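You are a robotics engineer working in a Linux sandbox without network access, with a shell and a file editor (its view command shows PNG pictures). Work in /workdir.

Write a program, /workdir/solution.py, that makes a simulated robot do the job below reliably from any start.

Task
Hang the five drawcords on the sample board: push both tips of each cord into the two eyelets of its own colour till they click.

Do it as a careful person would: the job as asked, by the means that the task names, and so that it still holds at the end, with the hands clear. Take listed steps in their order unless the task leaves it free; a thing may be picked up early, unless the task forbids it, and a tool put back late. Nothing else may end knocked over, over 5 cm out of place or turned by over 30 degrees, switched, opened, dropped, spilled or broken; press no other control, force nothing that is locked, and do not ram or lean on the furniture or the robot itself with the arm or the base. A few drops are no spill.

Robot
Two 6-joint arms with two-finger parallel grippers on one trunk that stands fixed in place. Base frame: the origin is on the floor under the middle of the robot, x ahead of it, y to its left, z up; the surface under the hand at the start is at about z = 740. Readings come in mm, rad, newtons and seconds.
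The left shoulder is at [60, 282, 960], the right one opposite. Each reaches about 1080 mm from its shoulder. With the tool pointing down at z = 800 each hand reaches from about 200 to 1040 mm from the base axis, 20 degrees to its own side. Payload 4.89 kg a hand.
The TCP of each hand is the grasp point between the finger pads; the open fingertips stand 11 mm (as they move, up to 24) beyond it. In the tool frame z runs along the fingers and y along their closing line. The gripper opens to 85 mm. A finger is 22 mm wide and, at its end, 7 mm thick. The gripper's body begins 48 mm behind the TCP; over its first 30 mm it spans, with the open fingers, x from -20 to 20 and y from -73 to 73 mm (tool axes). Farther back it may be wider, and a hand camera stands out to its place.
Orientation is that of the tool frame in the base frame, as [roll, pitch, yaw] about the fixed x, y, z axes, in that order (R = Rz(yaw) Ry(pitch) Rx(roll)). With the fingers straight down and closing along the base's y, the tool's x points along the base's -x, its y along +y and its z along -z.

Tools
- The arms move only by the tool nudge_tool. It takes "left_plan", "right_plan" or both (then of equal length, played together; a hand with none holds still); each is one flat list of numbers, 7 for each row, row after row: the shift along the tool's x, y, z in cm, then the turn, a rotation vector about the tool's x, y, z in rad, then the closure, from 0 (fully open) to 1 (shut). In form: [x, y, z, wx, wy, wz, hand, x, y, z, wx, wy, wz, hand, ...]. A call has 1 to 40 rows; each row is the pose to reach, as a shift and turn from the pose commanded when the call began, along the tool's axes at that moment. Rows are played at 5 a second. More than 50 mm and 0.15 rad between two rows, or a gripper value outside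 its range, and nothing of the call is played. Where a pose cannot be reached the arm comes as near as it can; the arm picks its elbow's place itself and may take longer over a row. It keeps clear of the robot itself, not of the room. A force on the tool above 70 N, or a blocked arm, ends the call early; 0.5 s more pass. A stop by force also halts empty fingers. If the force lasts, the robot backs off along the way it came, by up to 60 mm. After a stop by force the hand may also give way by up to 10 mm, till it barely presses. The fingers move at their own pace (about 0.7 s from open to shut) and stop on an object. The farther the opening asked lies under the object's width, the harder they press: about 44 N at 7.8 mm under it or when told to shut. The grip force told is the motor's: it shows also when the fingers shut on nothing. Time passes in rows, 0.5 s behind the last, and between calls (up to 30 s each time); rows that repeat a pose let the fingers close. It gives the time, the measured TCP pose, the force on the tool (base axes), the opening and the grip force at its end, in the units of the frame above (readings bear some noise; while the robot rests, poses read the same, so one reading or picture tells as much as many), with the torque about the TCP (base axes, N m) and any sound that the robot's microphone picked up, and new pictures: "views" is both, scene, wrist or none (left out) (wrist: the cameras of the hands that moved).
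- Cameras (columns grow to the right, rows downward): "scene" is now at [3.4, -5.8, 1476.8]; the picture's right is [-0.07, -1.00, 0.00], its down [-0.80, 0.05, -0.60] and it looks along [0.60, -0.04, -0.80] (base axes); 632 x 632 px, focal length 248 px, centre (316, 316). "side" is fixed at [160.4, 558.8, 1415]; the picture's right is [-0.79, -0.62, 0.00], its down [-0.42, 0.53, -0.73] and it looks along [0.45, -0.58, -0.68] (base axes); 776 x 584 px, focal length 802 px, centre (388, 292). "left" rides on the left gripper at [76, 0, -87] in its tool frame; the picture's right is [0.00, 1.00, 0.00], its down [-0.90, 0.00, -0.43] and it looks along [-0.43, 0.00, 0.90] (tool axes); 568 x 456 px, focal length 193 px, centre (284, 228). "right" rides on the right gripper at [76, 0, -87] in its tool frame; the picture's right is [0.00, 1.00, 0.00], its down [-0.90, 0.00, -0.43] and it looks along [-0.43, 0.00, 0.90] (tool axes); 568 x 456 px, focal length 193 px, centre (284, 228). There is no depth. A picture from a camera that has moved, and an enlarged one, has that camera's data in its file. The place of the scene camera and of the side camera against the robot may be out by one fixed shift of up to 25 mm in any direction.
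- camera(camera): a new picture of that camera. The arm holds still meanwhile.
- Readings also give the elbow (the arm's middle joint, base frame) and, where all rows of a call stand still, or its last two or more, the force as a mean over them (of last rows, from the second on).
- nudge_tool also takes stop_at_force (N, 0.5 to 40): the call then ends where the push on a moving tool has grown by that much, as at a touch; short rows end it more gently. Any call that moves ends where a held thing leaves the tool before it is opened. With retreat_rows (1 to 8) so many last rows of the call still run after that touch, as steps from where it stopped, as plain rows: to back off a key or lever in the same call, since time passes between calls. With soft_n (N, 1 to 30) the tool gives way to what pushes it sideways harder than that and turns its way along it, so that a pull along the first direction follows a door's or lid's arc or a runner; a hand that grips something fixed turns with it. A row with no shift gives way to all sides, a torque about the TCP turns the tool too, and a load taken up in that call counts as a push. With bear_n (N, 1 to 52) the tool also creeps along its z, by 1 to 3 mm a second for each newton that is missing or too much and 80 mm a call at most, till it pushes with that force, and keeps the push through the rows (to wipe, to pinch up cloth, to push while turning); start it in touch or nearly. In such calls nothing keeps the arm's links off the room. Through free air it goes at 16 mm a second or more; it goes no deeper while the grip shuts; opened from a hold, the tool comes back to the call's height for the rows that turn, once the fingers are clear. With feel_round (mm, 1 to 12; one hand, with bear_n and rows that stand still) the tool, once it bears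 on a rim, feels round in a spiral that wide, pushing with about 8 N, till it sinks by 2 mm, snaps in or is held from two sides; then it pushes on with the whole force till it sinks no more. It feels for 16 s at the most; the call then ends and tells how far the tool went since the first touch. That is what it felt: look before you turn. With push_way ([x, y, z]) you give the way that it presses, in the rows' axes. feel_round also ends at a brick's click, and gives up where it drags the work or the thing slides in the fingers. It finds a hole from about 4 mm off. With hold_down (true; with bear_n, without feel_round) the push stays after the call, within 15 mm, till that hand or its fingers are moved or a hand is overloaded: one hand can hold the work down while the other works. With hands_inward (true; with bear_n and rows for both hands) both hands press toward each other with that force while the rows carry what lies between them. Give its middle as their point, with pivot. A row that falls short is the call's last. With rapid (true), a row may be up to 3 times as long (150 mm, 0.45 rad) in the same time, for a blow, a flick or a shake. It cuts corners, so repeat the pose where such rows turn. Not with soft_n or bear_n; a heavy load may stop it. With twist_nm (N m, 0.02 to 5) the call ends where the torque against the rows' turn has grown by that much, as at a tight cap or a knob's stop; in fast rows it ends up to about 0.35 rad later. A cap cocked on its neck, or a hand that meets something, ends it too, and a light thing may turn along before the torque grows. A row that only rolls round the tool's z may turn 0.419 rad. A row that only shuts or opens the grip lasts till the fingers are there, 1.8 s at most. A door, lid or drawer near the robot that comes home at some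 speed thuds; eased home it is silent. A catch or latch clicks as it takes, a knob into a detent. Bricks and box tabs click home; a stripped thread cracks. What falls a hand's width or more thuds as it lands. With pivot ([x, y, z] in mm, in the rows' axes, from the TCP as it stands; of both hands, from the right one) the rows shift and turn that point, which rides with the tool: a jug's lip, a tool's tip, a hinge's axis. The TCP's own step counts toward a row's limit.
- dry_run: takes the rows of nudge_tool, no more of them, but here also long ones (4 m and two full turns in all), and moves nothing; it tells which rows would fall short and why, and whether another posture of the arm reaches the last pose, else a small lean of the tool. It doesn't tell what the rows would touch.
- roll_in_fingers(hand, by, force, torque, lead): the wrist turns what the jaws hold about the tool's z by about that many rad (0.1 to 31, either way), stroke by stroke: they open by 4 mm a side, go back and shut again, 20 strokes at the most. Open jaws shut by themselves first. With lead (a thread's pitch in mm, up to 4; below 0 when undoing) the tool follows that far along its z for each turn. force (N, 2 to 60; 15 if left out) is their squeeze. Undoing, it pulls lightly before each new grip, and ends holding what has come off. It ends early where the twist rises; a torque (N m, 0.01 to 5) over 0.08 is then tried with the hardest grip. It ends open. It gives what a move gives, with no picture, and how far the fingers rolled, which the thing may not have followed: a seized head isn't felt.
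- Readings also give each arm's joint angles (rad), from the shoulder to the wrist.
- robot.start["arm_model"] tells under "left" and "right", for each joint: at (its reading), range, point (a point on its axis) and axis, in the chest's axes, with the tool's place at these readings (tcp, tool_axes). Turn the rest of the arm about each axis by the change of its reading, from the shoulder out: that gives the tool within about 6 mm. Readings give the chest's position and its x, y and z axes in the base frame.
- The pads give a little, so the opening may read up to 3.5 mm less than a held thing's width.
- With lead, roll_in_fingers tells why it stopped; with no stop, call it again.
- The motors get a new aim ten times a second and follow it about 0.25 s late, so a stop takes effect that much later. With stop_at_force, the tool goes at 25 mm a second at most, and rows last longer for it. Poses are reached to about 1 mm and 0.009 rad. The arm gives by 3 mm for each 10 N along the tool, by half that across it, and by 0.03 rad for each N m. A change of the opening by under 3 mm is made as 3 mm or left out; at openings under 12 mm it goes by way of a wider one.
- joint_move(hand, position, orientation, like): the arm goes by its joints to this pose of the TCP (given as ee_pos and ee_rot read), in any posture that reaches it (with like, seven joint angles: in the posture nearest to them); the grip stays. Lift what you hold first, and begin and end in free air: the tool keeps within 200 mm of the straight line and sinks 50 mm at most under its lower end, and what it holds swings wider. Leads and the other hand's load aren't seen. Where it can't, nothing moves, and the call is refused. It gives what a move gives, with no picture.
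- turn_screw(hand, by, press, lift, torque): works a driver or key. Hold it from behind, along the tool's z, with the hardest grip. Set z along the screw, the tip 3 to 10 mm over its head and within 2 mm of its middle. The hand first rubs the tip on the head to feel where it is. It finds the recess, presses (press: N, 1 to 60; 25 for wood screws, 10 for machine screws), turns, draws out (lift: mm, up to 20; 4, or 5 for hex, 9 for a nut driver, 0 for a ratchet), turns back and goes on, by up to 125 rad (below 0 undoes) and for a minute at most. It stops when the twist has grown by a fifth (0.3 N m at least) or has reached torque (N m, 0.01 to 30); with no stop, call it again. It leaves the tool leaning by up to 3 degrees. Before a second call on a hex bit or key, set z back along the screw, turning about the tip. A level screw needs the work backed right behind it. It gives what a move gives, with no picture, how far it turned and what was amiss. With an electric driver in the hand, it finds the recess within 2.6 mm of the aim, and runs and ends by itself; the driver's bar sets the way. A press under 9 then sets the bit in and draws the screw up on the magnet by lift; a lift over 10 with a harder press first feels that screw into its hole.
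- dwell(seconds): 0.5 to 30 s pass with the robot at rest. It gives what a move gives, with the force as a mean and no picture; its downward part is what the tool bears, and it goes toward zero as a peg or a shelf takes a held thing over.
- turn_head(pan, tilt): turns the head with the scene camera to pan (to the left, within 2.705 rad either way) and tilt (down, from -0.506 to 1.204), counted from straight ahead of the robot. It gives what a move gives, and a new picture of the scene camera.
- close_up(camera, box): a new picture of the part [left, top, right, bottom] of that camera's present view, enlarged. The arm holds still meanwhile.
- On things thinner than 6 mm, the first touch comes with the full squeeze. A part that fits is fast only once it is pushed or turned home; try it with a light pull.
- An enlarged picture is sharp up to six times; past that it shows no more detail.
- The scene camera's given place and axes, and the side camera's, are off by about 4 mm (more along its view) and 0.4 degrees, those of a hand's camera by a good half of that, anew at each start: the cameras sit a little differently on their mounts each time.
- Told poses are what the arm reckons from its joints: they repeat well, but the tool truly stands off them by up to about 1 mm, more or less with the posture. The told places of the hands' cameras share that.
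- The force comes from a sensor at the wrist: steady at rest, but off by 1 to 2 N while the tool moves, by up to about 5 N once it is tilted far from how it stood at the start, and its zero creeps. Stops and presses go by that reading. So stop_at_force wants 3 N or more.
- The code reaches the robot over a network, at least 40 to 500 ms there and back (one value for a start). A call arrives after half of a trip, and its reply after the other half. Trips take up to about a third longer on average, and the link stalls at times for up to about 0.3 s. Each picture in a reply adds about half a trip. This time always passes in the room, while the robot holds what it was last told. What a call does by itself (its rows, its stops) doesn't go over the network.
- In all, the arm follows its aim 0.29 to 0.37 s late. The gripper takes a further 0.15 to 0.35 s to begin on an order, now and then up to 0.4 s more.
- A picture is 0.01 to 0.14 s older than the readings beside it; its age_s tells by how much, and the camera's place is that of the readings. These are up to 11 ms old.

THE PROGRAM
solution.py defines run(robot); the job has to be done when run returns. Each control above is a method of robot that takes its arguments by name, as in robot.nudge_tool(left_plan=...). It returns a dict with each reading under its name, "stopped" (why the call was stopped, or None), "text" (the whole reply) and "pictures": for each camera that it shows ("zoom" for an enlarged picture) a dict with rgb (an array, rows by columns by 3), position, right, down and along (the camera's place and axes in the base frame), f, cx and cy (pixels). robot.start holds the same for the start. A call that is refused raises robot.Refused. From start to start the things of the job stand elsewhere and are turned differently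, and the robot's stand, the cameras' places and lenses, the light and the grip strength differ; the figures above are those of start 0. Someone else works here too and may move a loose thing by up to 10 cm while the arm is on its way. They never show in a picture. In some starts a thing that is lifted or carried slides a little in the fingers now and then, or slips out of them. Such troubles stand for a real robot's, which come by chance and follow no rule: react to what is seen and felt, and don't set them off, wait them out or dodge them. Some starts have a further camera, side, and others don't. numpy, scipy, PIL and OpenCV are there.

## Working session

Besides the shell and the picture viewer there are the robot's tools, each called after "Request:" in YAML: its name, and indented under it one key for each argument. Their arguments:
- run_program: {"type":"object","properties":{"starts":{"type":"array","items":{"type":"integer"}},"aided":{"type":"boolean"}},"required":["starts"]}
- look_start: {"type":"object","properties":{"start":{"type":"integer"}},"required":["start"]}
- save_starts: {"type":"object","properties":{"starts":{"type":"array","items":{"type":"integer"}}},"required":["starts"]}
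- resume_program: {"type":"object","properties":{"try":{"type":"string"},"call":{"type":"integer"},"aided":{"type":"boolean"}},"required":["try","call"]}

Start 0 reads:
clock: 0.0
left_ee_pos: [621.2, 286.0, 1078.4]
left_ee_rot: [-3.141, 0.0, -3.142]
left_contact_force: [0.0, 0.0, 0.0]
left_moment: [0.0, 0.0, 0.0]
left_gripper_width: 85.3
left_grip_force: 0.0
left_joint angles: [0.0, 0.175, 0.0, 1.546, 1.719, 1.571, 0.0]
left_elbow: [134.1, 413.1, 1379.1]
right_ee_pos: [572.2, -200.3, 1016.5]
right_ee_rot: [3.142, 0.0, 3.142]
right_contact_force: [0.0, 0.0, 0.0]
right_moment: [0.0, 0.0, 0.0]
right_gripper_width: 85.3
right_grip_force: 0.1
right_joint angles: [0.162, 0.161, 0.0, 1.723, 1.885, 1.571, 0.162]
right_elbow: [125.9, -402.0, 1379.0]
chest position: [-0.1, 0.0, 959.9]
chest axes: [[1.0, -0.0002, 0.0], [0.0002, 1.0, 0.0], [0.0, 0.0, 1.0]]
head pan, tilt: [-0.066, 0.929]
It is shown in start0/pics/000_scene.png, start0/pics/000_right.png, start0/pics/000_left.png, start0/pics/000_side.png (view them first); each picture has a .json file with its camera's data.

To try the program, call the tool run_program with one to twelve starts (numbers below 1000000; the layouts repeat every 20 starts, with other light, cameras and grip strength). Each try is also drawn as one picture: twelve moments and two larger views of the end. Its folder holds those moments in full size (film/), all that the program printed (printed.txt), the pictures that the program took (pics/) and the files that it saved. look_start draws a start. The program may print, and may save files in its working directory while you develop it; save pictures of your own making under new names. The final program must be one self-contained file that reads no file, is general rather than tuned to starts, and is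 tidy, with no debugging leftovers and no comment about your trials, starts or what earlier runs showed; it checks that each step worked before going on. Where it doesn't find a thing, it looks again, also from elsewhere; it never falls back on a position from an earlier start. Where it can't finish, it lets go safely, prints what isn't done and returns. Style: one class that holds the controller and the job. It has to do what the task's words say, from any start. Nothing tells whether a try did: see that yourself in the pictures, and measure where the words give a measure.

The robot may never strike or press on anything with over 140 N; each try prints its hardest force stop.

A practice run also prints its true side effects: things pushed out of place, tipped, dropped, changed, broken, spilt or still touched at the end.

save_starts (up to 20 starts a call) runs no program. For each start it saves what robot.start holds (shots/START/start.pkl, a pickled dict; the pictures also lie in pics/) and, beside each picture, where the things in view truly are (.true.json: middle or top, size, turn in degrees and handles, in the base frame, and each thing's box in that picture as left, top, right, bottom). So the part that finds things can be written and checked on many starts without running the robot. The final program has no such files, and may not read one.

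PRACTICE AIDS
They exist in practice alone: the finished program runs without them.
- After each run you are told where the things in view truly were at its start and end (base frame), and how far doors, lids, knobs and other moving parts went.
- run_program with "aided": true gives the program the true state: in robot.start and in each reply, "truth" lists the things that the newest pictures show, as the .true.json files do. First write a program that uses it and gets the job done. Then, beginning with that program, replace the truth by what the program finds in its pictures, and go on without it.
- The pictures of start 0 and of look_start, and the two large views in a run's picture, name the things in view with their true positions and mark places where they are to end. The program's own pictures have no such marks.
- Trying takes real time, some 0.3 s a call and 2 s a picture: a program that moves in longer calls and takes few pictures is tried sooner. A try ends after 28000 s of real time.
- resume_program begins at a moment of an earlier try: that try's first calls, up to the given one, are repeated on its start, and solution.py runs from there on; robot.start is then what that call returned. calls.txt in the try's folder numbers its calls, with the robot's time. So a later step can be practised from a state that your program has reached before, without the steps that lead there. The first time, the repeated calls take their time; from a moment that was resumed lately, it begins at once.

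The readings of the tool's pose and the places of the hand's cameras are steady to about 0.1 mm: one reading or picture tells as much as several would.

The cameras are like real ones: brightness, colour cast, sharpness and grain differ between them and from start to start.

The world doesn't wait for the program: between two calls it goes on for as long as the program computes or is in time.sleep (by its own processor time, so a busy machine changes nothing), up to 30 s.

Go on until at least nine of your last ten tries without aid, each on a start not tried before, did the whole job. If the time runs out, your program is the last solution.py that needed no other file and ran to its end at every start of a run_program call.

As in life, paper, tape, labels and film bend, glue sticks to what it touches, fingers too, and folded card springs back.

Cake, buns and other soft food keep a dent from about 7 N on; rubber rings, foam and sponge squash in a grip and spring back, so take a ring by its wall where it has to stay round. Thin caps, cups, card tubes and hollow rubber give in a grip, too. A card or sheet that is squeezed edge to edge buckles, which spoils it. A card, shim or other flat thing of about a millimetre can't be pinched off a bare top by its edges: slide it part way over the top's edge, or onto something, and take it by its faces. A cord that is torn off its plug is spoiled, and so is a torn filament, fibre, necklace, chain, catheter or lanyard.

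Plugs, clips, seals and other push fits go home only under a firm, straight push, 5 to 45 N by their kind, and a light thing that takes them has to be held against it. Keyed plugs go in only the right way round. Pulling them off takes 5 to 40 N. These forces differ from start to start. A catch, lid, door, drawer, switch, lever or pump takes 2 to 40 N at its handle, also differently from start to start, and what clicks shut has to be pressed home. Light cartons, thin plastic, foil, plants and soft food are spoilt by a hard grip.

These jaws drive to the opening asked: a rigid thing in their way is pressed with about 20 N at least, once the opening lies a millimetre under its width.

```bash
cd /workdir; ls -laR . | head -50; cat start0/pics/*.json; nproc; free -g; python3 -c "import sys, numpy, scipy, cv2; print(sys.version, numpy.__version__, scipy.__version__, cv2.__version__)"
```

```text
.:
total 16
drwxr-xr-x  4 agent agent 4096 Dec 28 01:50 .
drwxr-xr-x 22 root  root  4096 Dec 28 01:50 ..
drwxr-xr-x  2 agent agent 4096 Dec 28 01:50 pics
drwxr-xr-x  3 agent agent 4096 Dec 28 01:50 start0

./pics:
total 8
drwxr-xr-x 2 agent agent 4096 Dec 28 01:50 .
drwxr-xr-x 4 agent agent 4096 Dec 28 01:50 ..

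./start0:
total 12
drwxr-xr-x 3 agent agent 4096 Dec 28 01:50 .
drwxr-xr-x 4 agent agent 4096 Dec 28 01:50 ..
drwxr-xr-x 2 agent agent 4096 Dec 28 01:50 pics

./start0/pics:
total 1848
drwxr-xr-x 2 agent agent   4096 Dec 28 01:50 .
drwxr-xr-x 3 agent agent   4096 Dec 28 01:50 ..
-rw-r--r-- 1 agent agent    191 Jan  1  1970 000_left.json
-rw-r--r-- 1 agent agent 397698 Jan  1  1970 000_left.png
-rw-r--r-- 1 agent agent    193 Jan  1  1970 000_right.json
-rw-r--r-- 1 agent agent 346379 Jan  1  1970 000_right.png
-rw-r--r-- 1 agent agent    193 Jan  1  1970 000_scene.json
-rw-r--r-- 1 agent agent 543378 Jan  1  1970 000_scene.png
-rw-r--r-- 1 agent agent    197 Jan  1  1970 000_side.json
-rw-r--r-- 1 agent agent 570424 Jan  1  1970 000_side.png
{"position": [546.3, 287.8, 1165.8], "right": [0.0007, 1.0, 0.0], "down": [0.9029, -0.0006, 0.4298], "along": [0.4298, -0.0003, -0.9029], "f": 193.3, "cx": 284.0, "cy": 228.0, "age_s": 0.031}{"position": [496.5, -200.8, 1103.5], "right": [0.0003, 1.0, 0.0007], "down": [0.9027, -0.0006, 0.4303], "along": [0.4303, 0.0005, -0.9027], "f": 193.3, "cx": 284.0, "cy": 228.0, "age_s": 0.04}{"position": [3.4, -5.8, 1476.8], "right": [-0.0656, -0.9978, 0.0], "down": [-0.7992, 0.0526, -0.5988], "along": [0.5975, -0.0393, -0.8009], "f": 248.4, "cx": 316.0, "cy": 316.0, "age_s": 0.04}{"position": [160.4, 558.8, 1415.0], "right": [-0.7876, -0.6162, 0.0], "down": [-0.4183, 0.5346, -0.7343], "along": [0.4525, -0.5784, -0.6788], "f": 802.3, "cx": 388.0, "cy": 292.0, "age_s": 0.115}2
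               total        used        free      shared  buff/cache   available
Mem:               3           0           3           0           0           3
Swap:              0           0           0
3.13.15 (main, Aug  5 2026, 12:25:43) [GCC 15.3.0] 2.3.5 1.16.1 4.12.0
```

View /workdir/start0/pics/000_scene.png

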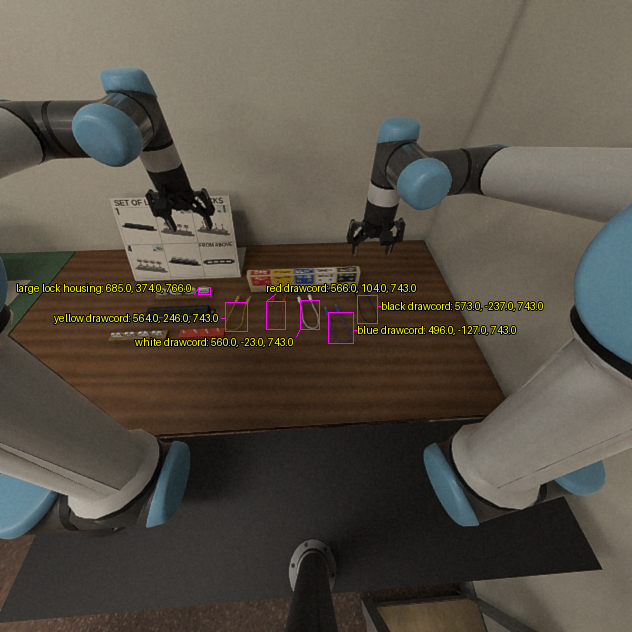

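View /workdir/start0/pics/000_side.png

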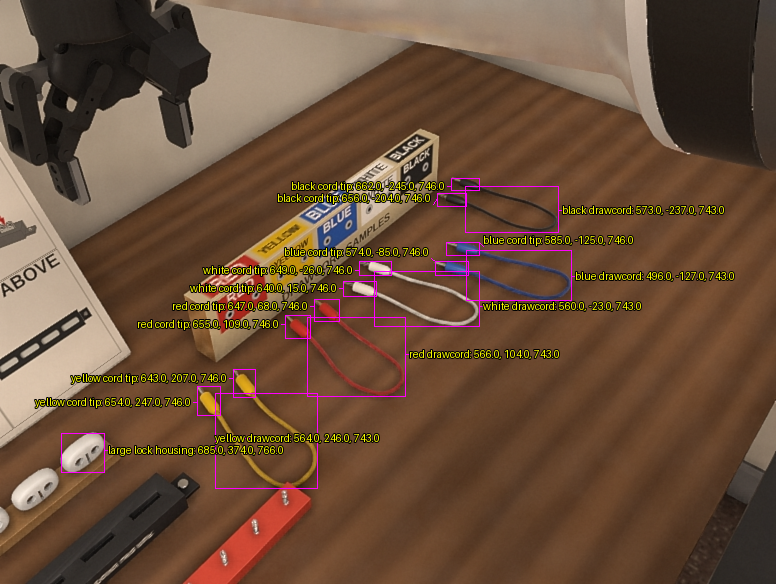

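View /workdir/start0/pics/000_left.png

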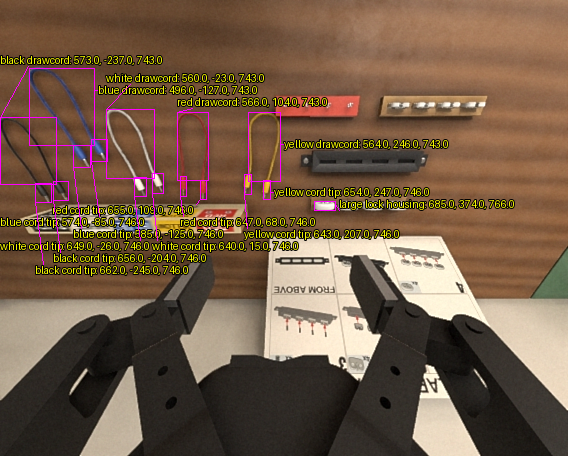

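View /workdir/start0/pics/000_right.png

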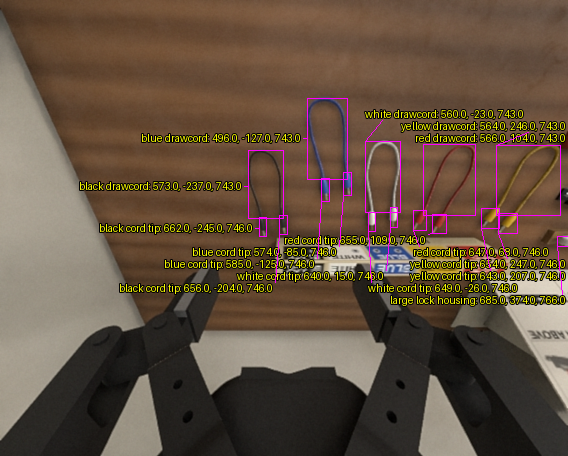

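Request:
save_starts:
  starts: [0,1,2,3,4,5,6,7,8,9,10,11,12,13,14,15,16,17,18,19]

```text
shots/0: start.pkl, pics/000_scene.true.json, pics/000_right.true.json, pics/000_left.true.json, pics/000_side.true.json
shots/1: start.pkl, pics/000_scene.true.json, pics/000_right.true.json, pics/000_left.true.json, pics/000_side.true.json
shots/2: start.pkl, pics/000_scene.true.json, pics/000_right.true.json, pics/000_left.true.json, pics/000_side.true.json
shots/3: start.pkl, pics/000_scene.true.json, pics/000_right.true.json, pics/000_left.true.json, pics/000_side.true.json
shots/4: start.pkl, pics/000_scene.true.json, pics/000_right.true.json, pics/000_left.true.json, pics/000_side.true.json
shots/5: start.pkl, pics/000_scene.true.json, pics/000_right.true.json, pics/000_left.true.json, pics/000_side.true.json
shots/6: start.pkl, pics/000_scene.true.json, pics/000_right.true.json, pics/000_left.true.json, pics/000_side.true.json
shots/7: start.pkl, pics/000_scene.true.json, pics/000_right.true.json, pics/000_left.true.json, pics/000_side.true.json
shots/8: start.pkl, pics/000_scene.true.json, pics/000_right.true.json, pics/000_left.true.json, pics/000_side.true.json
shots/9: start.pkl, pics/000_scene.true.json, pics/000_right.true.json, pics/000_left.true.json, pics/000_side.true.json
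shots/10: start.pkl, pics/000_scene.true.json, pics/000_right.true.json, pics/000_left.true.json, pics/000_side.true.json
shots/11: start.pkl, pics/000_scene.true.json, pics/000_right.true.json, pics/000_left.true.json, pics/000_side.true.json
shots/12: start.pkl, pics/000_scene.true.json, pics/000_right.true.json, pics/000_left.true.json, pics/000_side.true.json
shots/13: start.pkl, pics/000_scene.true.json, pics/000_right.true.json, pics/000_left.true.json, pics/000_side.true.json
shots/14: start.pkl, pics/000_scene.true.json, pics/000_right.true.json, pics/000_left.true.json, pics/000_side.true.json
shots/15: start.pkl, pics/000_scene.true.json, pics/000_right.true.json, pics/000_left.true.json, pics/000_side.true.json
shots/16: start.pkl, pics/000_scene.true.json, pics/000_right.true.json, pics/000_left.true.json, pics/000_side.true.json
shots/17: start.pkl, pics/000_scene.true.json, pics/000_right.true.json, pics/000_left.true.json, pics/000_side.true.json
shots/18: start.pkl, pics/000_scene.true.json, pics/000_right.true.json, pics/000_left.true.json, pics/000_side.true.json
shots/19: start.pkl, pics/000_scene.true.json, pics/000_right.true.json, pics/000_left.true.json, pics/000_side.true.json
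```

```bash
cd /workdir; ls shots/0 shots/0/pics shots/1/pics; cat shots/0/pics/000_side.true.json; echo; python3 -c "
import pickle
s=pickle.load(open('shots/0/start.pkl','rb'))
for k,v in s.items():
    if k=='pictures':
        for c,p in v.items(): print(c,{a:(b if a!='rgb' else b.shape) for a,b in p.items()})
    else: print(k,repr(v))
"
```

```text
shots/0:
pics
start.pkl

shots/0/pics:
000_left.json
000_left.png
000_left.true.json
000_right.json
000_right.png
000_right.true.json
000_scene.json
000_scene.png
000_scene.true.json
000_side.json
000_side.png
000_side.true.json

shots/1/pics:
000_left.json
000_left.png
000_left.true.json
000_right.json
000_right.png
000_right.true.json
000_scene.json
000_scene.png
000_scene.true.json
000_side.json
000_side.png
000_side.true.json
{"time_s": 0.0, "things": [{"name": "red drawcord", "centre": [566.0, 104.0, 743.0], "corners": [[635.0, 113.0, 746.0], [519.0, 127.0, 742.0], [513.0, 94.0, 742.0], [627.0, 71.0, 746.0]], "top_z": 746.0, "box": [307, 317, 405, 396]}, {"name": "red cord tip", "centre": [655.0, 109.0, 746.0], "size": [12.0, 12.0, 42.0], "yaw": -101.0, "tilt": 90, "foot_top_z": [740.0, 752.0], "box": [285, 315, 310, 338]}, {"name": "red cord tip", "centre": [647.0, 68.0, 746.0], "size": [12.0, 12.0, 42.0], "yaw": -101.0, "tilt": 90, "foot_top_z": [740.0, 752.0], "box": [314, 299, 339, 321]}, {"name": "yellow drawcord", "centre": [564.0, 246.0, 743.0], "corners": [[635.0, 252.0, 746.0], [516.0, 271.0, 742.0], [516.0, 233.0, 742.0], [624.0, 212.0, 746.0]], "top_z": 746.0, "box": [215, 393, 317, 488]}, {"name": "yellow cord tip", "centre": [654.0, 247.0, 746.0], "size": [12.0, 12.0, 42.0], "yaw": -106.0, "tilt": 90, "foot_top_z": [740.0, 752.0], "box": [197, 386, 220, 415]}, {"name": "yellow cord tip", "centre": [643.0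, 207.0, 746.0], "size": [12.0, 12.0, 42.0], "yaw": -106.0, "tilt": 90, "foot_top_z": [740.0, 752.0], "box": [233, 369, 255, 397]}, {"name": "blue drawcord", "centre": [496.0, -127.0, 743.0], "corners": [[566.0, -130.0, 746.0], [555.0, -90.0, 746.0], [446.0, -123.0, 742.0], [452.0, -160.0, 742.0]], "top_z": 746.0, "box": [466, 250, 571, 300]}, {"name": "blue cord tip", "centre": [574.0, -85.0, 746.0], "size": [12.0, 12.0, 42.0], "yaw": -75.0, "tilt": 90, "foot_top_z": [740.0, 752.0], "box": [435, 261, 468, 275]}, {"name": "blue cord tip", "centre": [585.0, -125.0, 746.0], "size": [12.0, 12.0, 42.0], "yaw": -75.0, "tilt": 90, "foot_top_z": [740.0, 752.0], "box": [446, 242, 479, 255]}, {"name": "white drawcord", "centre": [560.0, -23.0, 743.0], "corners": [[629.0, -30.0, 746.0], [621.0, 11.0, 746.0], [509.0, -15.0, 742.0], [512.0, -47.0, 742.0]], "top_z": 746.0, "box": [374, 271, 479, 326]}, {"name": "white cord tip", "centre": [640.0, 15.0, 746.0], "size": [12.0, 12.0, 42.0], "yaw": -78.0, "tilt": 90, "foot_top_z": [740.0, 752.0], "box": [343, 281, 376, 296]}, {"name": "white cord tip", "centre": [649.0, -26.0, 746.0], "size": [12.0, 12.0, 42.0], "yaw": -78.0, "tilt": 90, "foot_top_z": [740.0, 752.0], "box": [359, 261, 391, 275]}, {"name": "black drawcord", "centre": [573.0, -237.0, 743.0], "corners": [[642.0, -248.0, 746.0], [636.0, -207.0, 746.0], [523.0, -226.0, 742.0], [524.0, -258.0, 742.0]], "top_z": 746.0, "box": [465, 186, 558, 232]}, {"name": "black cord tip", "centre": [656.0, -204.0, 746.0], "size": [12.0, 12.0, 42.0], "yaw": -82.0, "tilt": 90, "foot_top_z": [740.0, 752.0], "box": [437, 193, 466, 206]}, {"name": "black cord tip", "centre": [662.0, -245.0, 746.0], "size": [12.0, 12.0, 42.0], "yaw": -82.0, "tilt": 90, "foot_top_z": [740.0, 752.0], "box": [451, 178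, 479, 190]}, {"name": "large lock housing", "centre": [685.0, 374.0, 766.0], "size": [43.0, 14.0, 28.0], "yaw": -90.0, "tilt": 0, "foot_top_z": [752.0, 780.0], "box": [61, 433, 104, 472]}]}
stopped None
text 'clock: 0.0\nleft_ee_pos: [621.2, 286.0, 1078.4]\nleft_ee_rot: [-3.141, 0.0, -3.142]\nleft_contact_force: [0.0, 0.0, 0.0]\nleft_moment: [0.0, 0.0, 0.0]\nleft_gripper_width: 85.3\nleft_grip_force: 0.0\nleft_joint angles: [0.0, 0.175, 0.0, 1.546, 1.719, 1.571, 0.0]\nleft_elbow: [134.1, 413.1, 1379.1]\nright_ee_pos: [572.2, -200.3, 1016.5]\nright_ee_rot: [3.142, 0.0, 3.142]\nright_contact_force: [0.0, 0.0, 0.0]\nright_moment: [0.0, 0.0, 0.0]\nright_gripper_width: 85.3\nright_grip_force: 0.1\nright_joint angles: [0.162, 0.161, 0.0, 1.723, 1.885, 1.571, 0.162]\nright_elbow: [125.9, -402.0, 1379.0]\nchest position: [-0.1, 0.0, 959.9]\nchest axes: [[1.0, -0.0002, 0.0], [0.0002, 1.0, 0.0], [0.0, 0.0, 1.0]]\nhead pan, tilt: [-0.066, 0.929]'
clock 0.0
left_ee_pos [621.2, 286.0, 1078.4]
left_ee_rot [-3.141, 0.0, -3.142]
left_contact_force [0.0, 0.0, 0.0]
left_moment [0.0, 0.0, 0.0]
left_gripper_width 85.3
left_grip_force 0.0
left_joint angles [0.0, 0.175, 0.0, 1.546, 1.719, 1.571, 0.0]
left_elbow [134.1, 413.1, 1379.1]
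right_ee_pos [572.2, -200.3, 1016.5]
right_ee_rot [3.142, 0.0, 3.142]
right_contact_force [0.0, 0.0, 0.0]
right_moment [0.0, 0.0, 0.0]
right_gripper_width 85.3
right_grip_force 0.1
right_joint angles [0.162, 0.161, 0.0, 1.723, 1.885, 1.571, 0.162]
right_elbow [125.9, -402.0, 1379.0]
chest position [-0.1, 0.0, 959.9]
chest axes [[1.0, -0.0002, 0.0], [0.0002, 1.0, 0.0], [0.0, 0.0, 1.0]]
head pan, tilt [-0.066, 0.929]
scene {'position': array([   3.4,   -5.8, 1476.8]), 'right': array([-0.0656, -0.9978,  0.    ]), 'down': array([-0.7992,  0.0526, -0.5988]), 'along': array([ 0.5975, -0.0393, -0.8009]), 'f': 248.4, 'cx': 316.0, 'cy': 316.0, 'age_s': 0.04, 'rgb': (632, 632, 3)}
right {'position': array([ 496.5, -200.8, 1103.5]), 'right': array([3.e-04, 1.e+00, 7.e-04]), 'down': array([ 9.027e-01, -6.000e-04,  4.303e-01]), 'along': array([ 4.303e-01,  5.000e-04, -9.027e-01]), 'f': 193.3, 'cx': 284.0, 'cy': 228.0, 'age_s': 0.04, 'rgb': (456, 568, 3)}
left {'position': array([ 546.3,  287.8, 1165.8]), 'right': array([7.e-04, 1.e+00, 0.e+00]), 'down': array([ 9.029e-01, -6.000e-04,  4.298e-01]), 'along': array([ 4.298e-01, -3.000e-04, -9.029e-01]), 'f': 193.3, 'cx': 284.0, 'cy': 228.0, 'age_s': 0.031, 'rgb': (456, 568, 3)}
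side {'position': array([ 160.4,  558.8, 1415. ]), 'right': array([-0.7876, -0.6162,  0.    ]), 'down': array([-0.4183,  0.5346, -0.7343]), 'along': array([ 0.4525, -0.5784, -0.6788]), 'f': 802.3, 'cx': 388.0, 'cy': 292.0, 'age_s': 0.115, 'rgb': (584, 776, 3)}
arm_model {'left': {'at': [-0.00052, 0.17383, 0.0, 1.54584, 1.71967, 1.57045, -0.00087], 'range': [[-2.96706, 2.96706], [-1.65806, 1.95477], [0.0, 0.0], [0.03491, 2.86234], [-1.15192, 4.76475], [-2.96706, 2.96706], [-3.05433, 3.05433]], 'point': [[60.0, 420.0, 0.0], [60.1, 282.0, 0.0], [60.1, 282.0, 0.0], [133.5, 413.0, 418.6], [521.2, 413.3, 360.5], [521.3, 286.3, 360.5], [621.3, 286.3, 260.5]], 'axis': [[0.0, 0.0, -1.0], [-0.0006, 1.0, 0.0], [0.0, 0.0, 0.0], [-0.0006, 1.0, 0.0], [0.0006, -1.0, 0.0], [1.0, 0.0006, 0.0], [0.0, 0.0003, 1.0]], 'slides': [False, False, False, False, False, False, False], 'tcp': [621.3, 286.2, 118.4], 'tool_axes': [[-1.0, 0.0002, 0.0], [0.0002, 1.0, -0.0003], [0.0, -0.0003, -1.0]]}, 'right': {'at': [0.16249, 0.16127, 0.0, 1.72334, 1.88513, 1.57062, 0.16249], 'range': [[-2.96706, 2.96706], [-1.65806, 1.95477], [0.0, 0.0], [0.03491, 2.86234], [-1.15192, 4.76475], [-2.96706, 2.96706], [-3.05433, 3.05433]], 'point': [[60.0, -420.0, 0.0], [37.7, -283.8, 0.0], [37.7, -283.8, 0.0], [126.2, -402.0, 419.5], [494.2, -341.7, 298.5], [473.6, -216.4, 298.5], [572.4, -200.2, 198.5]], 'axis': [[0.0, 0.0, 1.0], [-0.1618, 0.9868, 0.0], [0.0, 0.0, 0.0], [-0.1618, 0.9868, 0.0], [0.1618, -0.9868, 0.0], [-0.9868, -0.1618, -0.0006], [0.0005, 0.0003, -1.0]], 'slides': [False, False, False, False, False, False, False], 'tcp': [572.4, -200.2, 56.5], 'tool_axes': [[-1.0, -0.0001, -0.0005], [-0.0001, 1.0, 0.0003], [0.0005, 0.0003, -1.0]]}}
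```

```bash
cd /workdir; mkdir -p view; python3 -c "
import pickle, numpy as np, cv2, json
ims=[];sc=[]
for i in range(20):
    s=pickle.load(open(f'shots/{i}/start.pkl','rb'))
    print(i,s['left_ee_pos'],s['left_ee_rot'],s['right_ee_pos'],s['right_ee_rot'],s['chest position'],s['head pan, tilt'],{c:(p['rgb'].shape[:2],p['f']) for c,p in s['pictures'].items()})
    im=s['pictures']['scene']['rgb'].copy()
    h,w=im.shape[:2]
    im=cv2.resize(im[int(h*.25):int(h*.7),int(w*.1):int(w*.9)],(500,281))
    cv2.putText(im,str(i),(5,20),0,0.7,(255,255,0),2)
    sc.append(im)
cv2.imwrite('view/scenes.png',np.vstack([np.hstack(sc[r*4:r*4+4]) for r in range(5)])[:,:,::-1])
s=pickle.load(open(f'shots/0/start.pkl','rb'))
im=s['pictures']['side']['rgb'][110:440,160:600]
cv2.imwrite('view/side0.png',cv2.resize(im,None,fx=3,fy=3,interpolation=cv2.INTER_CUBIC)[:,:,::-1])
"
```

```text
0 [621.2, 286.0, 1078.4] [-3.141, 0.0, -3.142] [572.2, -200.3, 1016.5] [3.142, 0.0, 3.142] [-0.1, 0.0, 959.9] [-0.066, 0.929] {'scene': ((632, 632), 248.4), 'right': ((456, 568), 193.3), 'left': ((456, 568), 193.3), 'side': ((584, 776), 802.3)}
1 [644.0, 339.9, 1074.6] [3.141, 0.0, -3.141] [527.4, -190.2, 1107.8] [3.141, 0.0, 3.14] [0.1, 0.1, 960.0] [0.077, 1.023] {'scene': ((632, 632), 291.2), 'right': ((456, 568), 193.3), 'left': ((456, 568), 193.3), 'side': ((584, 776), 802.3)}
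2 [608.4, 297.2, 1051.0] [3.142, 0.0, 3.142] [660.8, -218.2, 1035.5] [3.141, -0.002, 3.14] [0.0, 0.1, 960.1] [-0.028, 0.822] {'scene': ((632, 632), 275.9), 'right': ((456, 568), 193.3), 'left': ((456, 568), 193.3), 'side': ((584, 776), 802.3)}
3 [535.6, 165.8, 1075.4] [-3.141, 0.0, 3.141] [514.5, -221.9, 1048.5] [3.141, 0.0, 3.14] [-0.2, -0.1, 959.9] [0.176, 0.759] {'scene': ((632, 632), 300.2), 'right': ((456, 568), 193.3), 'left': ((456, 568), 193.3), 'side': ((584, 776), 802.3)}
4 [532.6, 174.4, 1056.2] [3.142, -0.002, -3.142] [611.9, -307.3, 1036.3] [3.142, -0.002, 3.14] [-0.1, 0.1, 960.0] [-0.087, 0.894] {'scene': ((632, 632), 276.4), 'right': ((456, 568), 193.3), 'left': ((456, 568), 193.3), 'side': ((584, 776), 767.3)}
5 [589.4, 184.8, 1041.7] [3.141, 0.0, 3.141] [509.2, -234.4, 1101.7] [-3.142, -0.001, 3.141] [-0.0, 0.0, 960.2] [-0.068, 0.866] {'scene': ((632, 632), 267.6), 'right': ((456, 568), 193.3), 'left': ((456, 568), 193.3), 'side': ((584, 776), 802.3)}
6 [638.6, 258.4, 1118.7] [3.141, 0.0, 3.14] [519.8, -210.2, 1063.1] [3.141, 0.0, 3.141] [0.0, 0.1, 960.1] [-0.024, 0.874] {'scene': ((632, 632), 253.0), 'right': ((456, 568), 193.3), 'left': ((456, 568), 193.3), 'side': ((584, 776), 802.3)}
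7 [536.8, 263.0, 1033.8] [-3.141, 0.0, 3.141] [522.2, -203.1, 1098.5] [3.14, 0.0, -3.141] [0.0, 0.1, 959.9] [-0.117, 0.899] {'scene': ((632, 632), 263.4), 'right': ((456, 568), 193.3), 'left': ((456, 568), 193.3), 'side': ((584, 776), 802.3)}
8 [549.5, 227.7, 1118.3] [3.141, 0.0, 3.142] [569.2, -249.0, 1031.7] [-3.142, 0.0, 3.141] [-0.0, -0.0, 960.0] [-0.15, 0.913] {'scene': ((632, 632), 248.0), 'right': ((456, 568), 193.3), 'left': ((456, 568), 193.3), 'side': ((584, 776), 802.3)}
9 [625.7, 262.9, 1043.2] [-3.141, 0.002, -3.14] [524.1, -197.6, 1085.2] [-3.142, -0.002, -3.141] [-0.1, -0.1, 960.0] [-0.017, 0.953] {'scene': ((632, 632), 323.1), 'right': ((456, 568), 193.3), 'left': ((456, 568), 193.3), 'side': ((584, 776), 793.3)}
10 [527.0, 191.4, 1049.6] [3.141, 0.0, -3.142] [626.4, -227.6, 1091.9] [3.141, 0.0, 3.142] [-0.1, -0.1, 959.9] [0.138, 0.728] {'scene': ((632, 632), 238.3), 'right': ((456, 568), 193.3), 'left': ((456, 568), 193.3), 'side': ((584, 776), 787.9)}
11 [558.8, 246.1, 1067.8] [3.141, 0.0, 3.141] [601.3, -250.7, 1014.0] [-3.141, 0.0, 3.14] [0.0, 0.0, 960.0] [-0.12, 0.918] {'scene': ((632, 632), 246.6), 'right': ((456, 568), 193.3), 'left': ((456, 568), 193.3), 'side': ((584, 776), 802.3)}
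12 [522.4, 203.1, 1089.0] [-3.141, 0.0, 3.141] [643.1, -309.9, 1022.5] [-3.141, 0.0, 3.141] [0.0, 0.0, 959.9] [-0.155, 0.86] {'scene': ((632, 632), 256.3), 'right': ((456, 568), 193.3), 'left': ((456, 568), 193.3), 'side': ((584, 776), 802.3)}
13 [689.9, 264.6, 1013.4] [3.142, -0.002, 3.142] [543.2, -323.4, 1054.5] [3.141, 0.0, -3.141] [0.1, 0.1, 960.0] [-0.096, 0.675] {'scene': ((632, 632), 301.2), 'right': ((456, 568), 193.3), 'left': ((456, 568), 193.3), 'side': ((584, 776), 776.4)}
14 [560.2, 269.6, 1069.3] [-3.141, 0.0, -3.142] [530.1, -182.9, 1067.1] [-3.142, 0.0, 3.141] [0.1, -0.0, 960.0] [-0.11, 0.979] {'scene': ((632, 632), 287.3), 'right': ((456, 568), 193.3), 'left': ((456, 568), 193.3), 'side': ((584, 776), 802.3)}
15 [502.6, 248.5, 1057.6] [3.141, 0.0, -3.141] [526.3, -192.7, 1096.6] [3.141, 0.0, 3.141] [-0.0, 0.1, 959.9] [-0.077, 0.986] {'scene': ((632, 632), 316.2), 'right': ((456, 568), 193.3), 'left': ((456, 568), 193.3), 'side': ((584, 776), 774.8)}
16 [530.7, 180.6, 1074.9] [3.141, -0.002, 3.142] [681.4, -340.8, 1040.1] [3.141, 0.0, 3.142] [0.1, -0.1, 960.0] [0.101, 0.874] {'scene': ((632, 632), 328.4), 'right': ((456, 568), 193.3), 'left': ((456, 568), 193.3), 'side': ((584, 776), 802.3)}
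17 [631.4, 305.8, 1093.7] [3.142, 0.0, -3.142] [520.4, -208.3, 1079.7] [3.141, 0.002, 3.14] [0.1, -0.1, 960.0] [0.145, 0.977] {'scene': ((632, 632), 270.0), 'right': ((456, 568), 193.3), 'left': ((456, 568), 193.3), 'side': ((584, 776), 789.1)}
18 [642.4, 276.0, 1104.5] [3.141, 0.0, 3.14] [682.0, -290.0, 1015.0] [3.141, 0.0, 3.14] [0.0, 0.0, 959.9] [-0.194, 0.766] {'scene': ((632, 632), 279.0), 'right': ((456, 568), 193.3), 'left': ((456, 568), 193.3), 'side': ((584, 776), 799.3)}
19 [633.7, 257.8, 1089.8] [3.141, 0.0, 3.141] [663.9, -319.8, 1026.1] [-3.139, -0.003, -3.14] [0.1, -0.0, 960.1] [0.091, 0.827] {'scene': ((632, 632), 257.0), 'right': ((456, 568), 193.3), 'left': ((456, 568), 193.3), 'side': ((584, 776), 802.3)}
```

View /workdir/view/scenes.png

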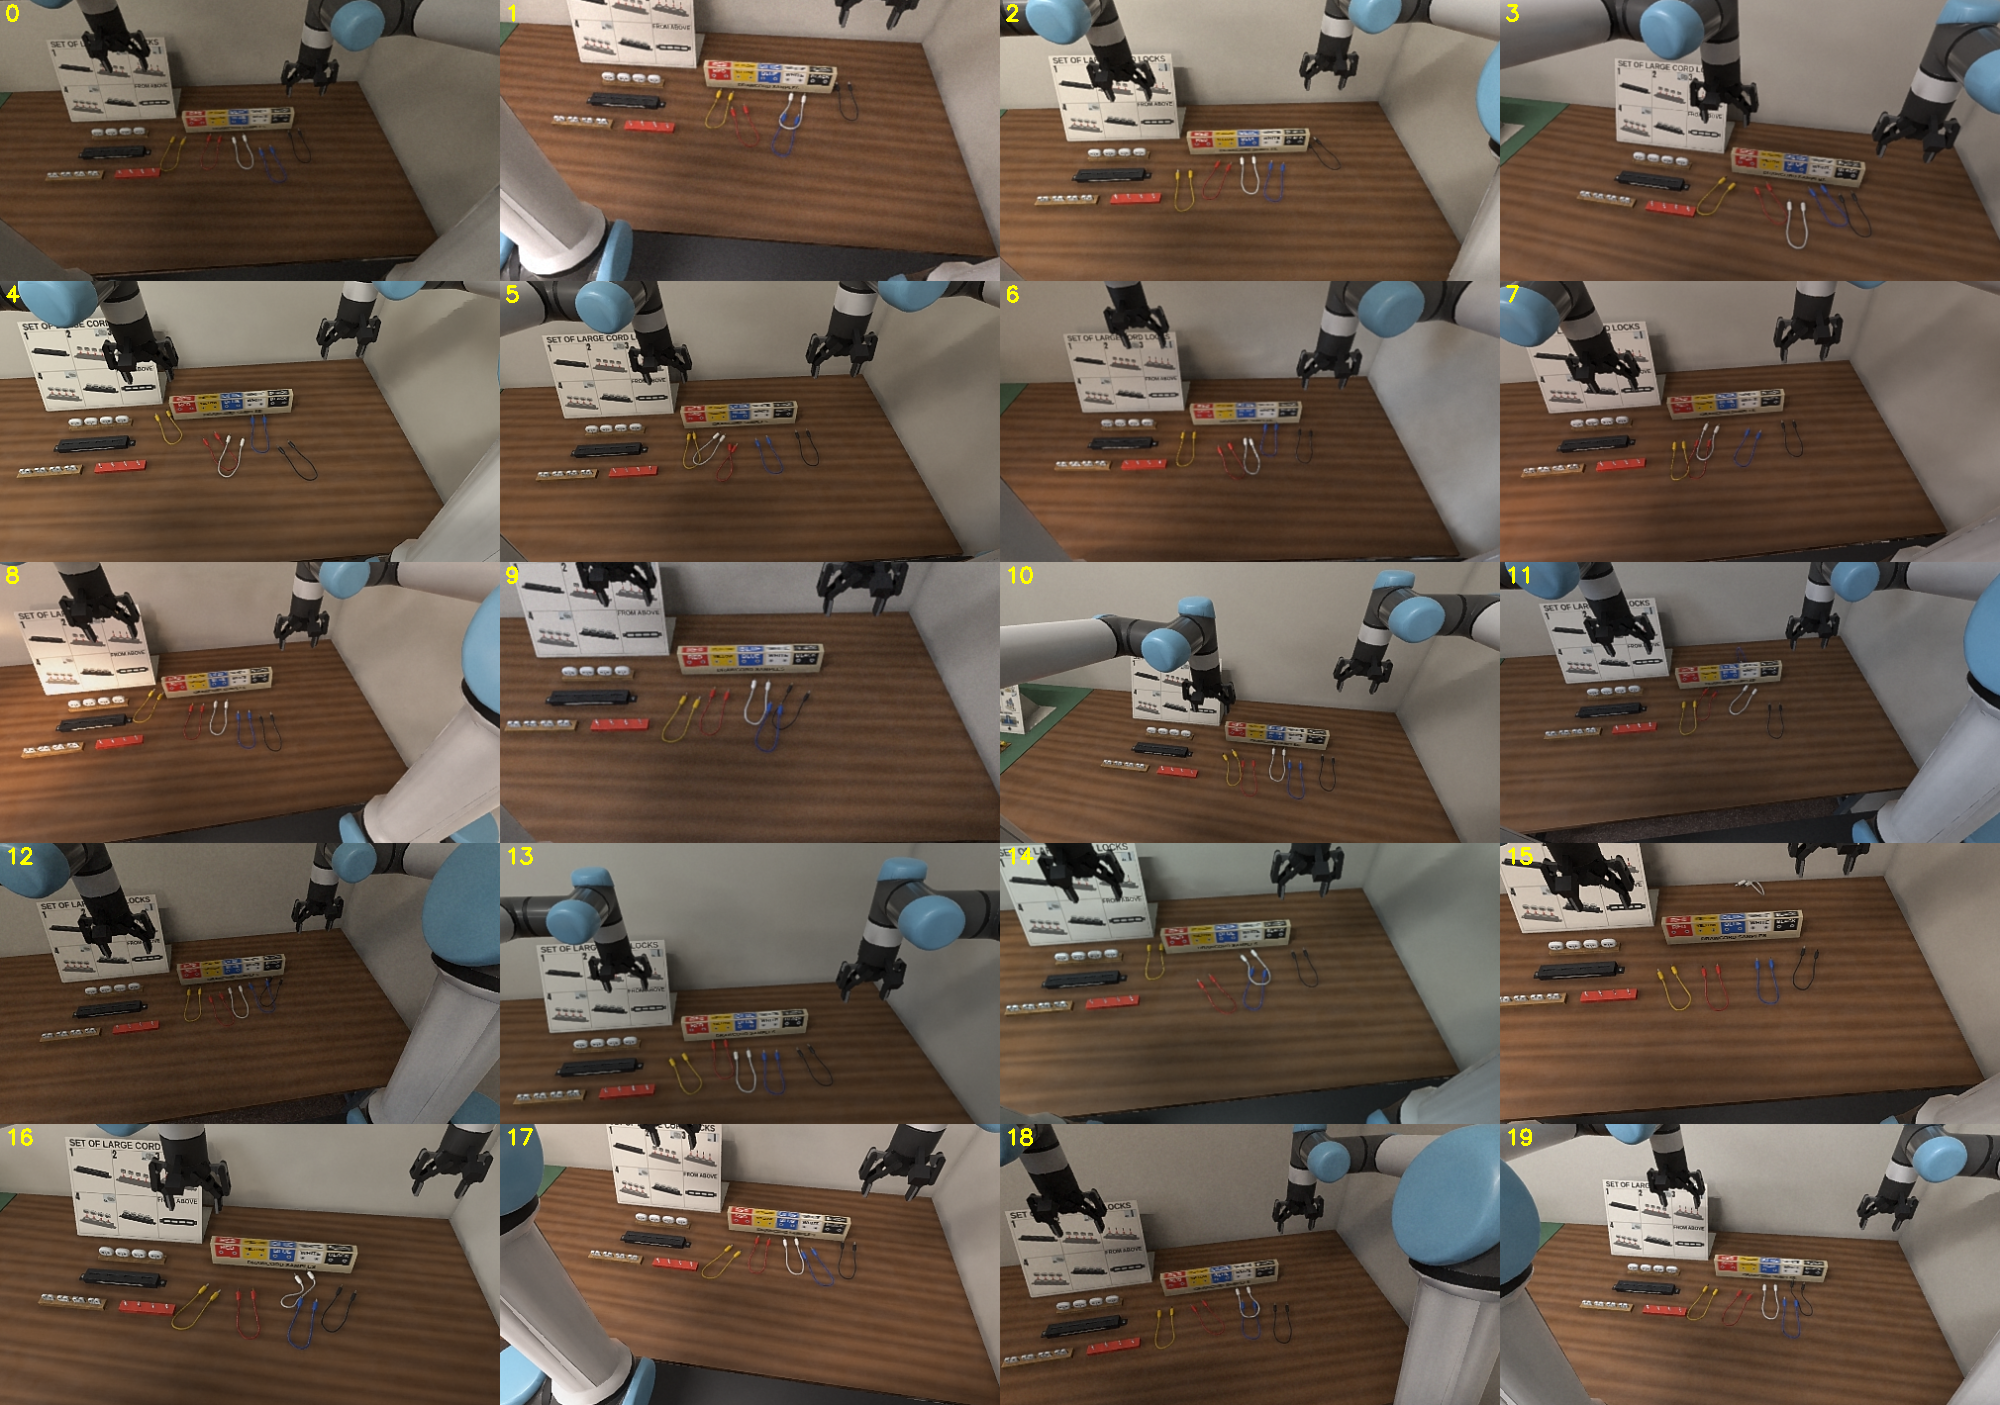

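View /workdir/view/side0.png

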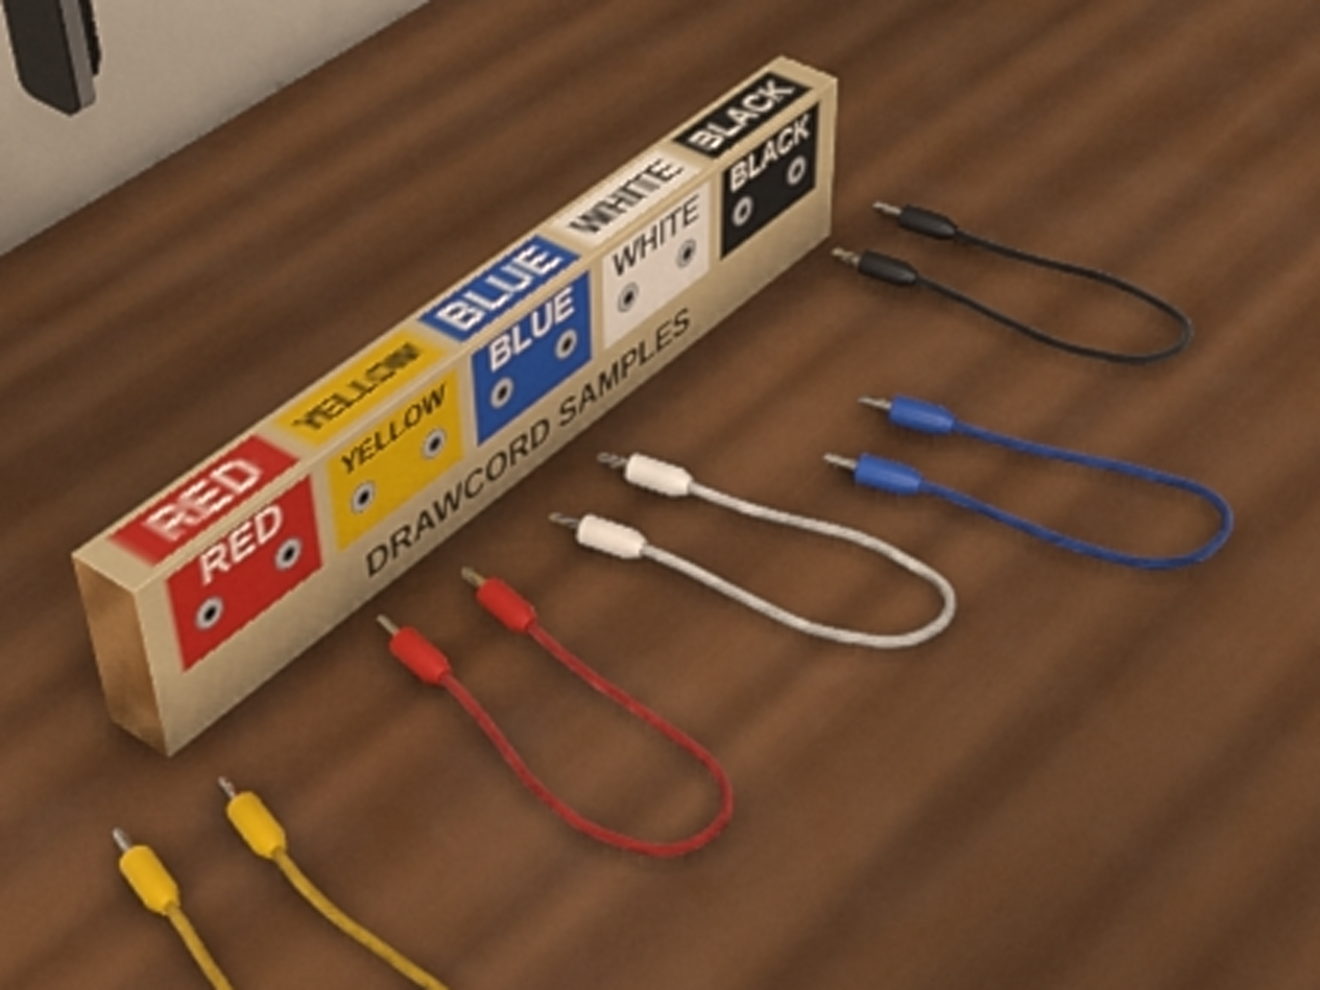

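```bash
cd /workdir; python3 -c "
import pickle, numpy as np, cv2, json
sc=[]
for i in range(20):
    s=pickle.load(open(f'shots/{i}/start.pkl','rb'))
    p=s['pictures']['side']
    im=p['rgb'].copy()
    # rectify to the table plane
    xs=np.linspace(950,380,456); ys=np.linspace(420,-420,672)
    X,Y=np.meshgrid(xs,ys,indexing='ij')
    P=np.stack([X,Y,0*X+744],-1)-p['position']
    z=P@p['along']
    u=p['cx']+p['f']*(P@p['right'])/z; v=p['cy']+p['f']*(P@p['down'])/z
    im=cv2.remap(im,u.astype('f4'),v.astype('f4'),cv2.INTER_CUBIC)
    im=np.clip(im*(90/np.median(im[im>0])*0.8),0,255).astype('u1')
    cv2.putText(im,str(i),(5,20),0,0.7,(255,255,0),2)
    sc.append(im)
cv2.imwrite('view/s1.png',np.vstack([np.hstack(sc[r*3:r*3+3]) for r in range(3)])[:,:,::-1])
sc+= [sc[0]*0]
cv2.imwrite('view/s2.png',np.vstack([np.hstack(sc[9+r*3:9+r*3+3]) for r in range(4)])[:,:,::-1])
for i in range(20):
    th={}
    for c in ['side','scene','left','right']:
        for t in json.load(open(f'shots/{i}/pics/000_{c}.true.json'))['things']:
            th[(t['name'],tuple(t['centre']))]=t
    print(i,'; '.join(f\"{t['name'].split()[0][:3]} {[int(a) for a in t['centre']]} {t['yaw']+90:.0f}/{t['tilt']}\" for k,t in sorted(th.items()) if 'tip' in t['name']), set(k[0] for k in th if 'cord' not in k[0]))
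"
```

```text
0 bla [656, -204, 746] 8/90; bla [662, -245, 746] 8/90; blu [574, -85, 746] 15/90; blu [585, -125, 746] 15/90; red [647, 68, 746] -11/90; red [655, 109, 746] -11/90; whi [640, 15, 746] 12/90; whi [649, -26, 746] 12/90; yel [643, 207, 746] -16/90; yel [654, 247, 746] -16/90 {'large lock housing'}
1 bla [718, -241, 746] 6/90; bla [722, -283, 746] 6/90; blu [566, -104, 746] -14/90; blu [576, -63, 746] -14/90; red [583, 101, 746] 20/90; red [597, 62, 746] 20/90; whi [656, -126, 746] -9/90; whi [663, -85, 746] -9/90; yel [650, 113, 746] -10/90; yel [658, 154, 746] -10/90 {'large lock housing'}
2 bla [721, -229, 746] 27/90; bla [740, -266, 746] 27/90; blu [617, -124, 746] -12/90; blu [626, -83, 746] -12/90; red [624, 61, 746] -21/90; red [639, 100, 746] -21/90; whi [653, 17, 746] 3/90; whi [655, -25, 746] 3/90; yel [594, 233, 746] 7/90; yel [599, 191, 746] 7/90 {'large lock housing'}
3 bla [636, -157, 746] 18/90; bla [649, -197, 746] 18/90; blu [644, -67, 746] 30/90; blu [665, -103, 746] 30/90; red [621, 106, 746] 31/90; red [642, 70, 746] 31/90; whi [580, -2, 746] 6/90; whi [584, -44, 746] 6/90; yel [626, 185, 746] -26/90; yel [644, 222, 746] -27/90 {'large lock spring'}
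4 bla [525, -153, 746] 28/90; bla [545, -190, 746] 28/90; blu [661, -117, 746] -3/90; blu [663, -75, 746] -3/90; red [579, 90, 746] 26/90; red [602, 52, 746] 27/90; whi [569, -34, 746] -15/90; whi [586, 11, 746] -14/87; yel [704, 264, 746] 25/90; yel [722, 225, 746] 25/90 {'large lock spring'}
5 bla [629, -214, 746] 5/90; bla [632, -256, 746] 5/90; blu [600, -65, 746] 14/90; blu [610, -105, 746] 14/90; red [579, 16, 747] 149/96; red [588, 34, 746] 181/87; whi [631, 58, 746] -29/90; whi [644, 79, 746] -40/90; yel [647, 181, 746] -3/90; yel [649, 162, 746] 12/86 {'large lock spring'}
6 bla [631, -254, 746] -11/90; bla [639, -213, 746] -11/90; blu [669, -126, 746] -10/90; blu [669, -85, 746] -11/90; red [562, 92, 746] 23/90; red [579, 53, 746] 23/90; whi [596, -24, 746] 15/90; whi [599, -3, 746] 2/90; yel [635, 191, 746] 0/90; yel [635, 233, 746] 0/90 {'large lock housing'}
7 bla [617, -246, 746] 1/90; bla [617, -204, 746] 1/90; blu [580, -112, 746] -25/90; blu [598, -74, 746] -25/90; red [564, 64, 746] -12/90; red [568, 105, 746] -15/85; whi [625, 35, 746] -22/90; whi [641, 74, 746] -22/90; yel [566, 182, 746] 0/90; yel [567, 151, 746] 7/91 {'large lock spring'}
8 bla [533, -146, 746] 3/90; bla [535, -188, 746] 3/90; blu [557, -107, 746] -3/90; blu [559, -65, 746] -3/90; red [615, 65, 746] -12/90; red [624, 106, 746] -12/90; whi [623, -27, 746] -11/90; whi [631, 14, 746] -11/90; yel [702, 226, 746] -22/90; yel [723, 261, 746] -23/90 {'large lock spring'}
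9 bla [593, -168, 746] -31/90; bla [625, -122, 746] -24/90; blu [547, -88, 747] -12/88; blu [558, -59, 746] -19/90; red [603, 63, 746] -13/90; red [612, 103, 746] -13/90; whi [637, -58, 746] -11/90; whi [645, -17, 746] -11/90; yel [576, 147, 746] -19/90; yel [590, 186, 746] -19/90 {'large lock housing'}
10 bla [637, -242, 746] -6/90; bla [642, -200, 746] -6/90; blu [594, -71, 746] 1/90; blu [595, -113, 746] 1/90; red [578, 111, 746] 9/90; red [584, 69, 746] 9/90; whi [656, -48, 746] -1/90; whi [657, -6, 746] -1/90; yel [598, 188, 746] 35/90; yel [622, 153, 746] 35/90 {'large lock spring'}
11 bla [593, -189, 746] -8/90; bla [599, -148, 746] -8/90; blu [854, -70, 752] 21/107; red [691, 58, 746] -31/90; red [712, 94, 746] -31/90; whi [689, -104, 746] -35/90; whi [713, -69, 746] -35/90; yel [649, 138, 746] -1/90; yel [650, 180, 746] -1/90 {'large lock spring', 'spring rack'}
12 bla [696, -246, 746] -30/90; bla [718, -210, 746] -30/91; blu [691, -121, 746] 13/90; blu [695, -189, 752] -2/91; red [647, 40, 746] 15/90; red [658, -1, 746] 15/90; whi [682, -37, 746] 5/90; whi [686, -79, 746] 5/90; yel [693, 78, 746] -4/90; yel [696, 120, 746] -4/90 {'large lock spring'}
13 bla [651, -225, 746] 16/90; bla [663, -265, 746] 16/90; blu [647, -151, 746] -2/90; blu [649, -109, 746] -2/90; red [711, 54, 746] 6/90; red [716, 12, 746] 6/90; whi [661, -18, 746] 3/90; whi [664, -60, 746] 3/90; yel [653, 185, 746] 26/90; yel [671, 147, 746] 26/90 {'large lock housing'}
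14 bla [640, -226, 746] 6/90; bla [644, -268, 746] 6/90; blu [569, -119, 746] -16/90; blu [580, -79, 746] -16/90; red [545, 88, 746] 30/90; red [566, 52, 746] 30/90; whi [642, -54, 746] 27/90; whi [661, -91, 746] 27/90; yel [722, 262, 746] 3/90; yel [724, 220, 746] 3/90 {'large lock spring'}
15 bla [613, -257, 746] -21/90; bla [628, -218, 746] -21/90; blu [588, -115, 746] 0/90; blu [588, -73, 746] 0/90; red [571, 87, 746] 9/90; red [577, 45, 746] 9/90; whi [962, -68, 746] 124/90; whi [969, -43, 747] 123/80; yel [568, 214, 746] 23/90; yel [585, 176, 746] 23/90 {'large lock spring'}
16 bla [601, -216, 746] -25/90; bla [618, -178, 746] -25/90; blu [559, -108, 746] -12/90; blu [568, -67, 746] -12/91; red [574, 107, 746] 9/90; red [581, 66, 746] 9/90; whi [650, -58, 746] 29/90; whi [671, -94, 746] 29/90; yel [566, 171, 746] -27/90; yel [585, 208, 746] -27/90 {'large lock spring'}
17 bla [664, -252, 746] -5/90; bla [668, -210, 746] -5/90; blu [605, -75, 746] 26/90; blu [624, -109, 746] 28/90; red [647, 49, 746] -5/90; red [650, 91, 746] -5/90; whi [654, -8, 746] 13/90; whi [664, -48, 746] 13/90; yel [578, 148, 746] -31/90; yel [599, 184, 746] -31/90 {'large lock housing'}
18 bla [601, -265, 746] -12/90; bla [610, -224, 746] -12/90; blu [640, -158, 746] -6/90; blu [644, -116, 746] -6/90; red [661, 54, 746] 24/90; red [678, 16, 746] 24/90; whi [713, -108, 746] 2/90; whi [714, -150, 746] 2/90; yel [662, 127, 746] -1/90; yel [662, 168, 746] -1/90 {'large lock housing'}
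19 bla [661, -139, 746] -12/90; bla [669, -98, 746] -12/90; blu [579, -68, 746] 1/90; blu [580, -109, 746] 1/90; red [592, 58, 746] -22/90; red [608, 97, 746] -22/90; whi [644, 8, 746] 3/90; whi [647, -34, 746] 4/90; yel [607, 187, 746] -16/90; yel [618, 227, 746] -16/90 {'large lock housing'}
```

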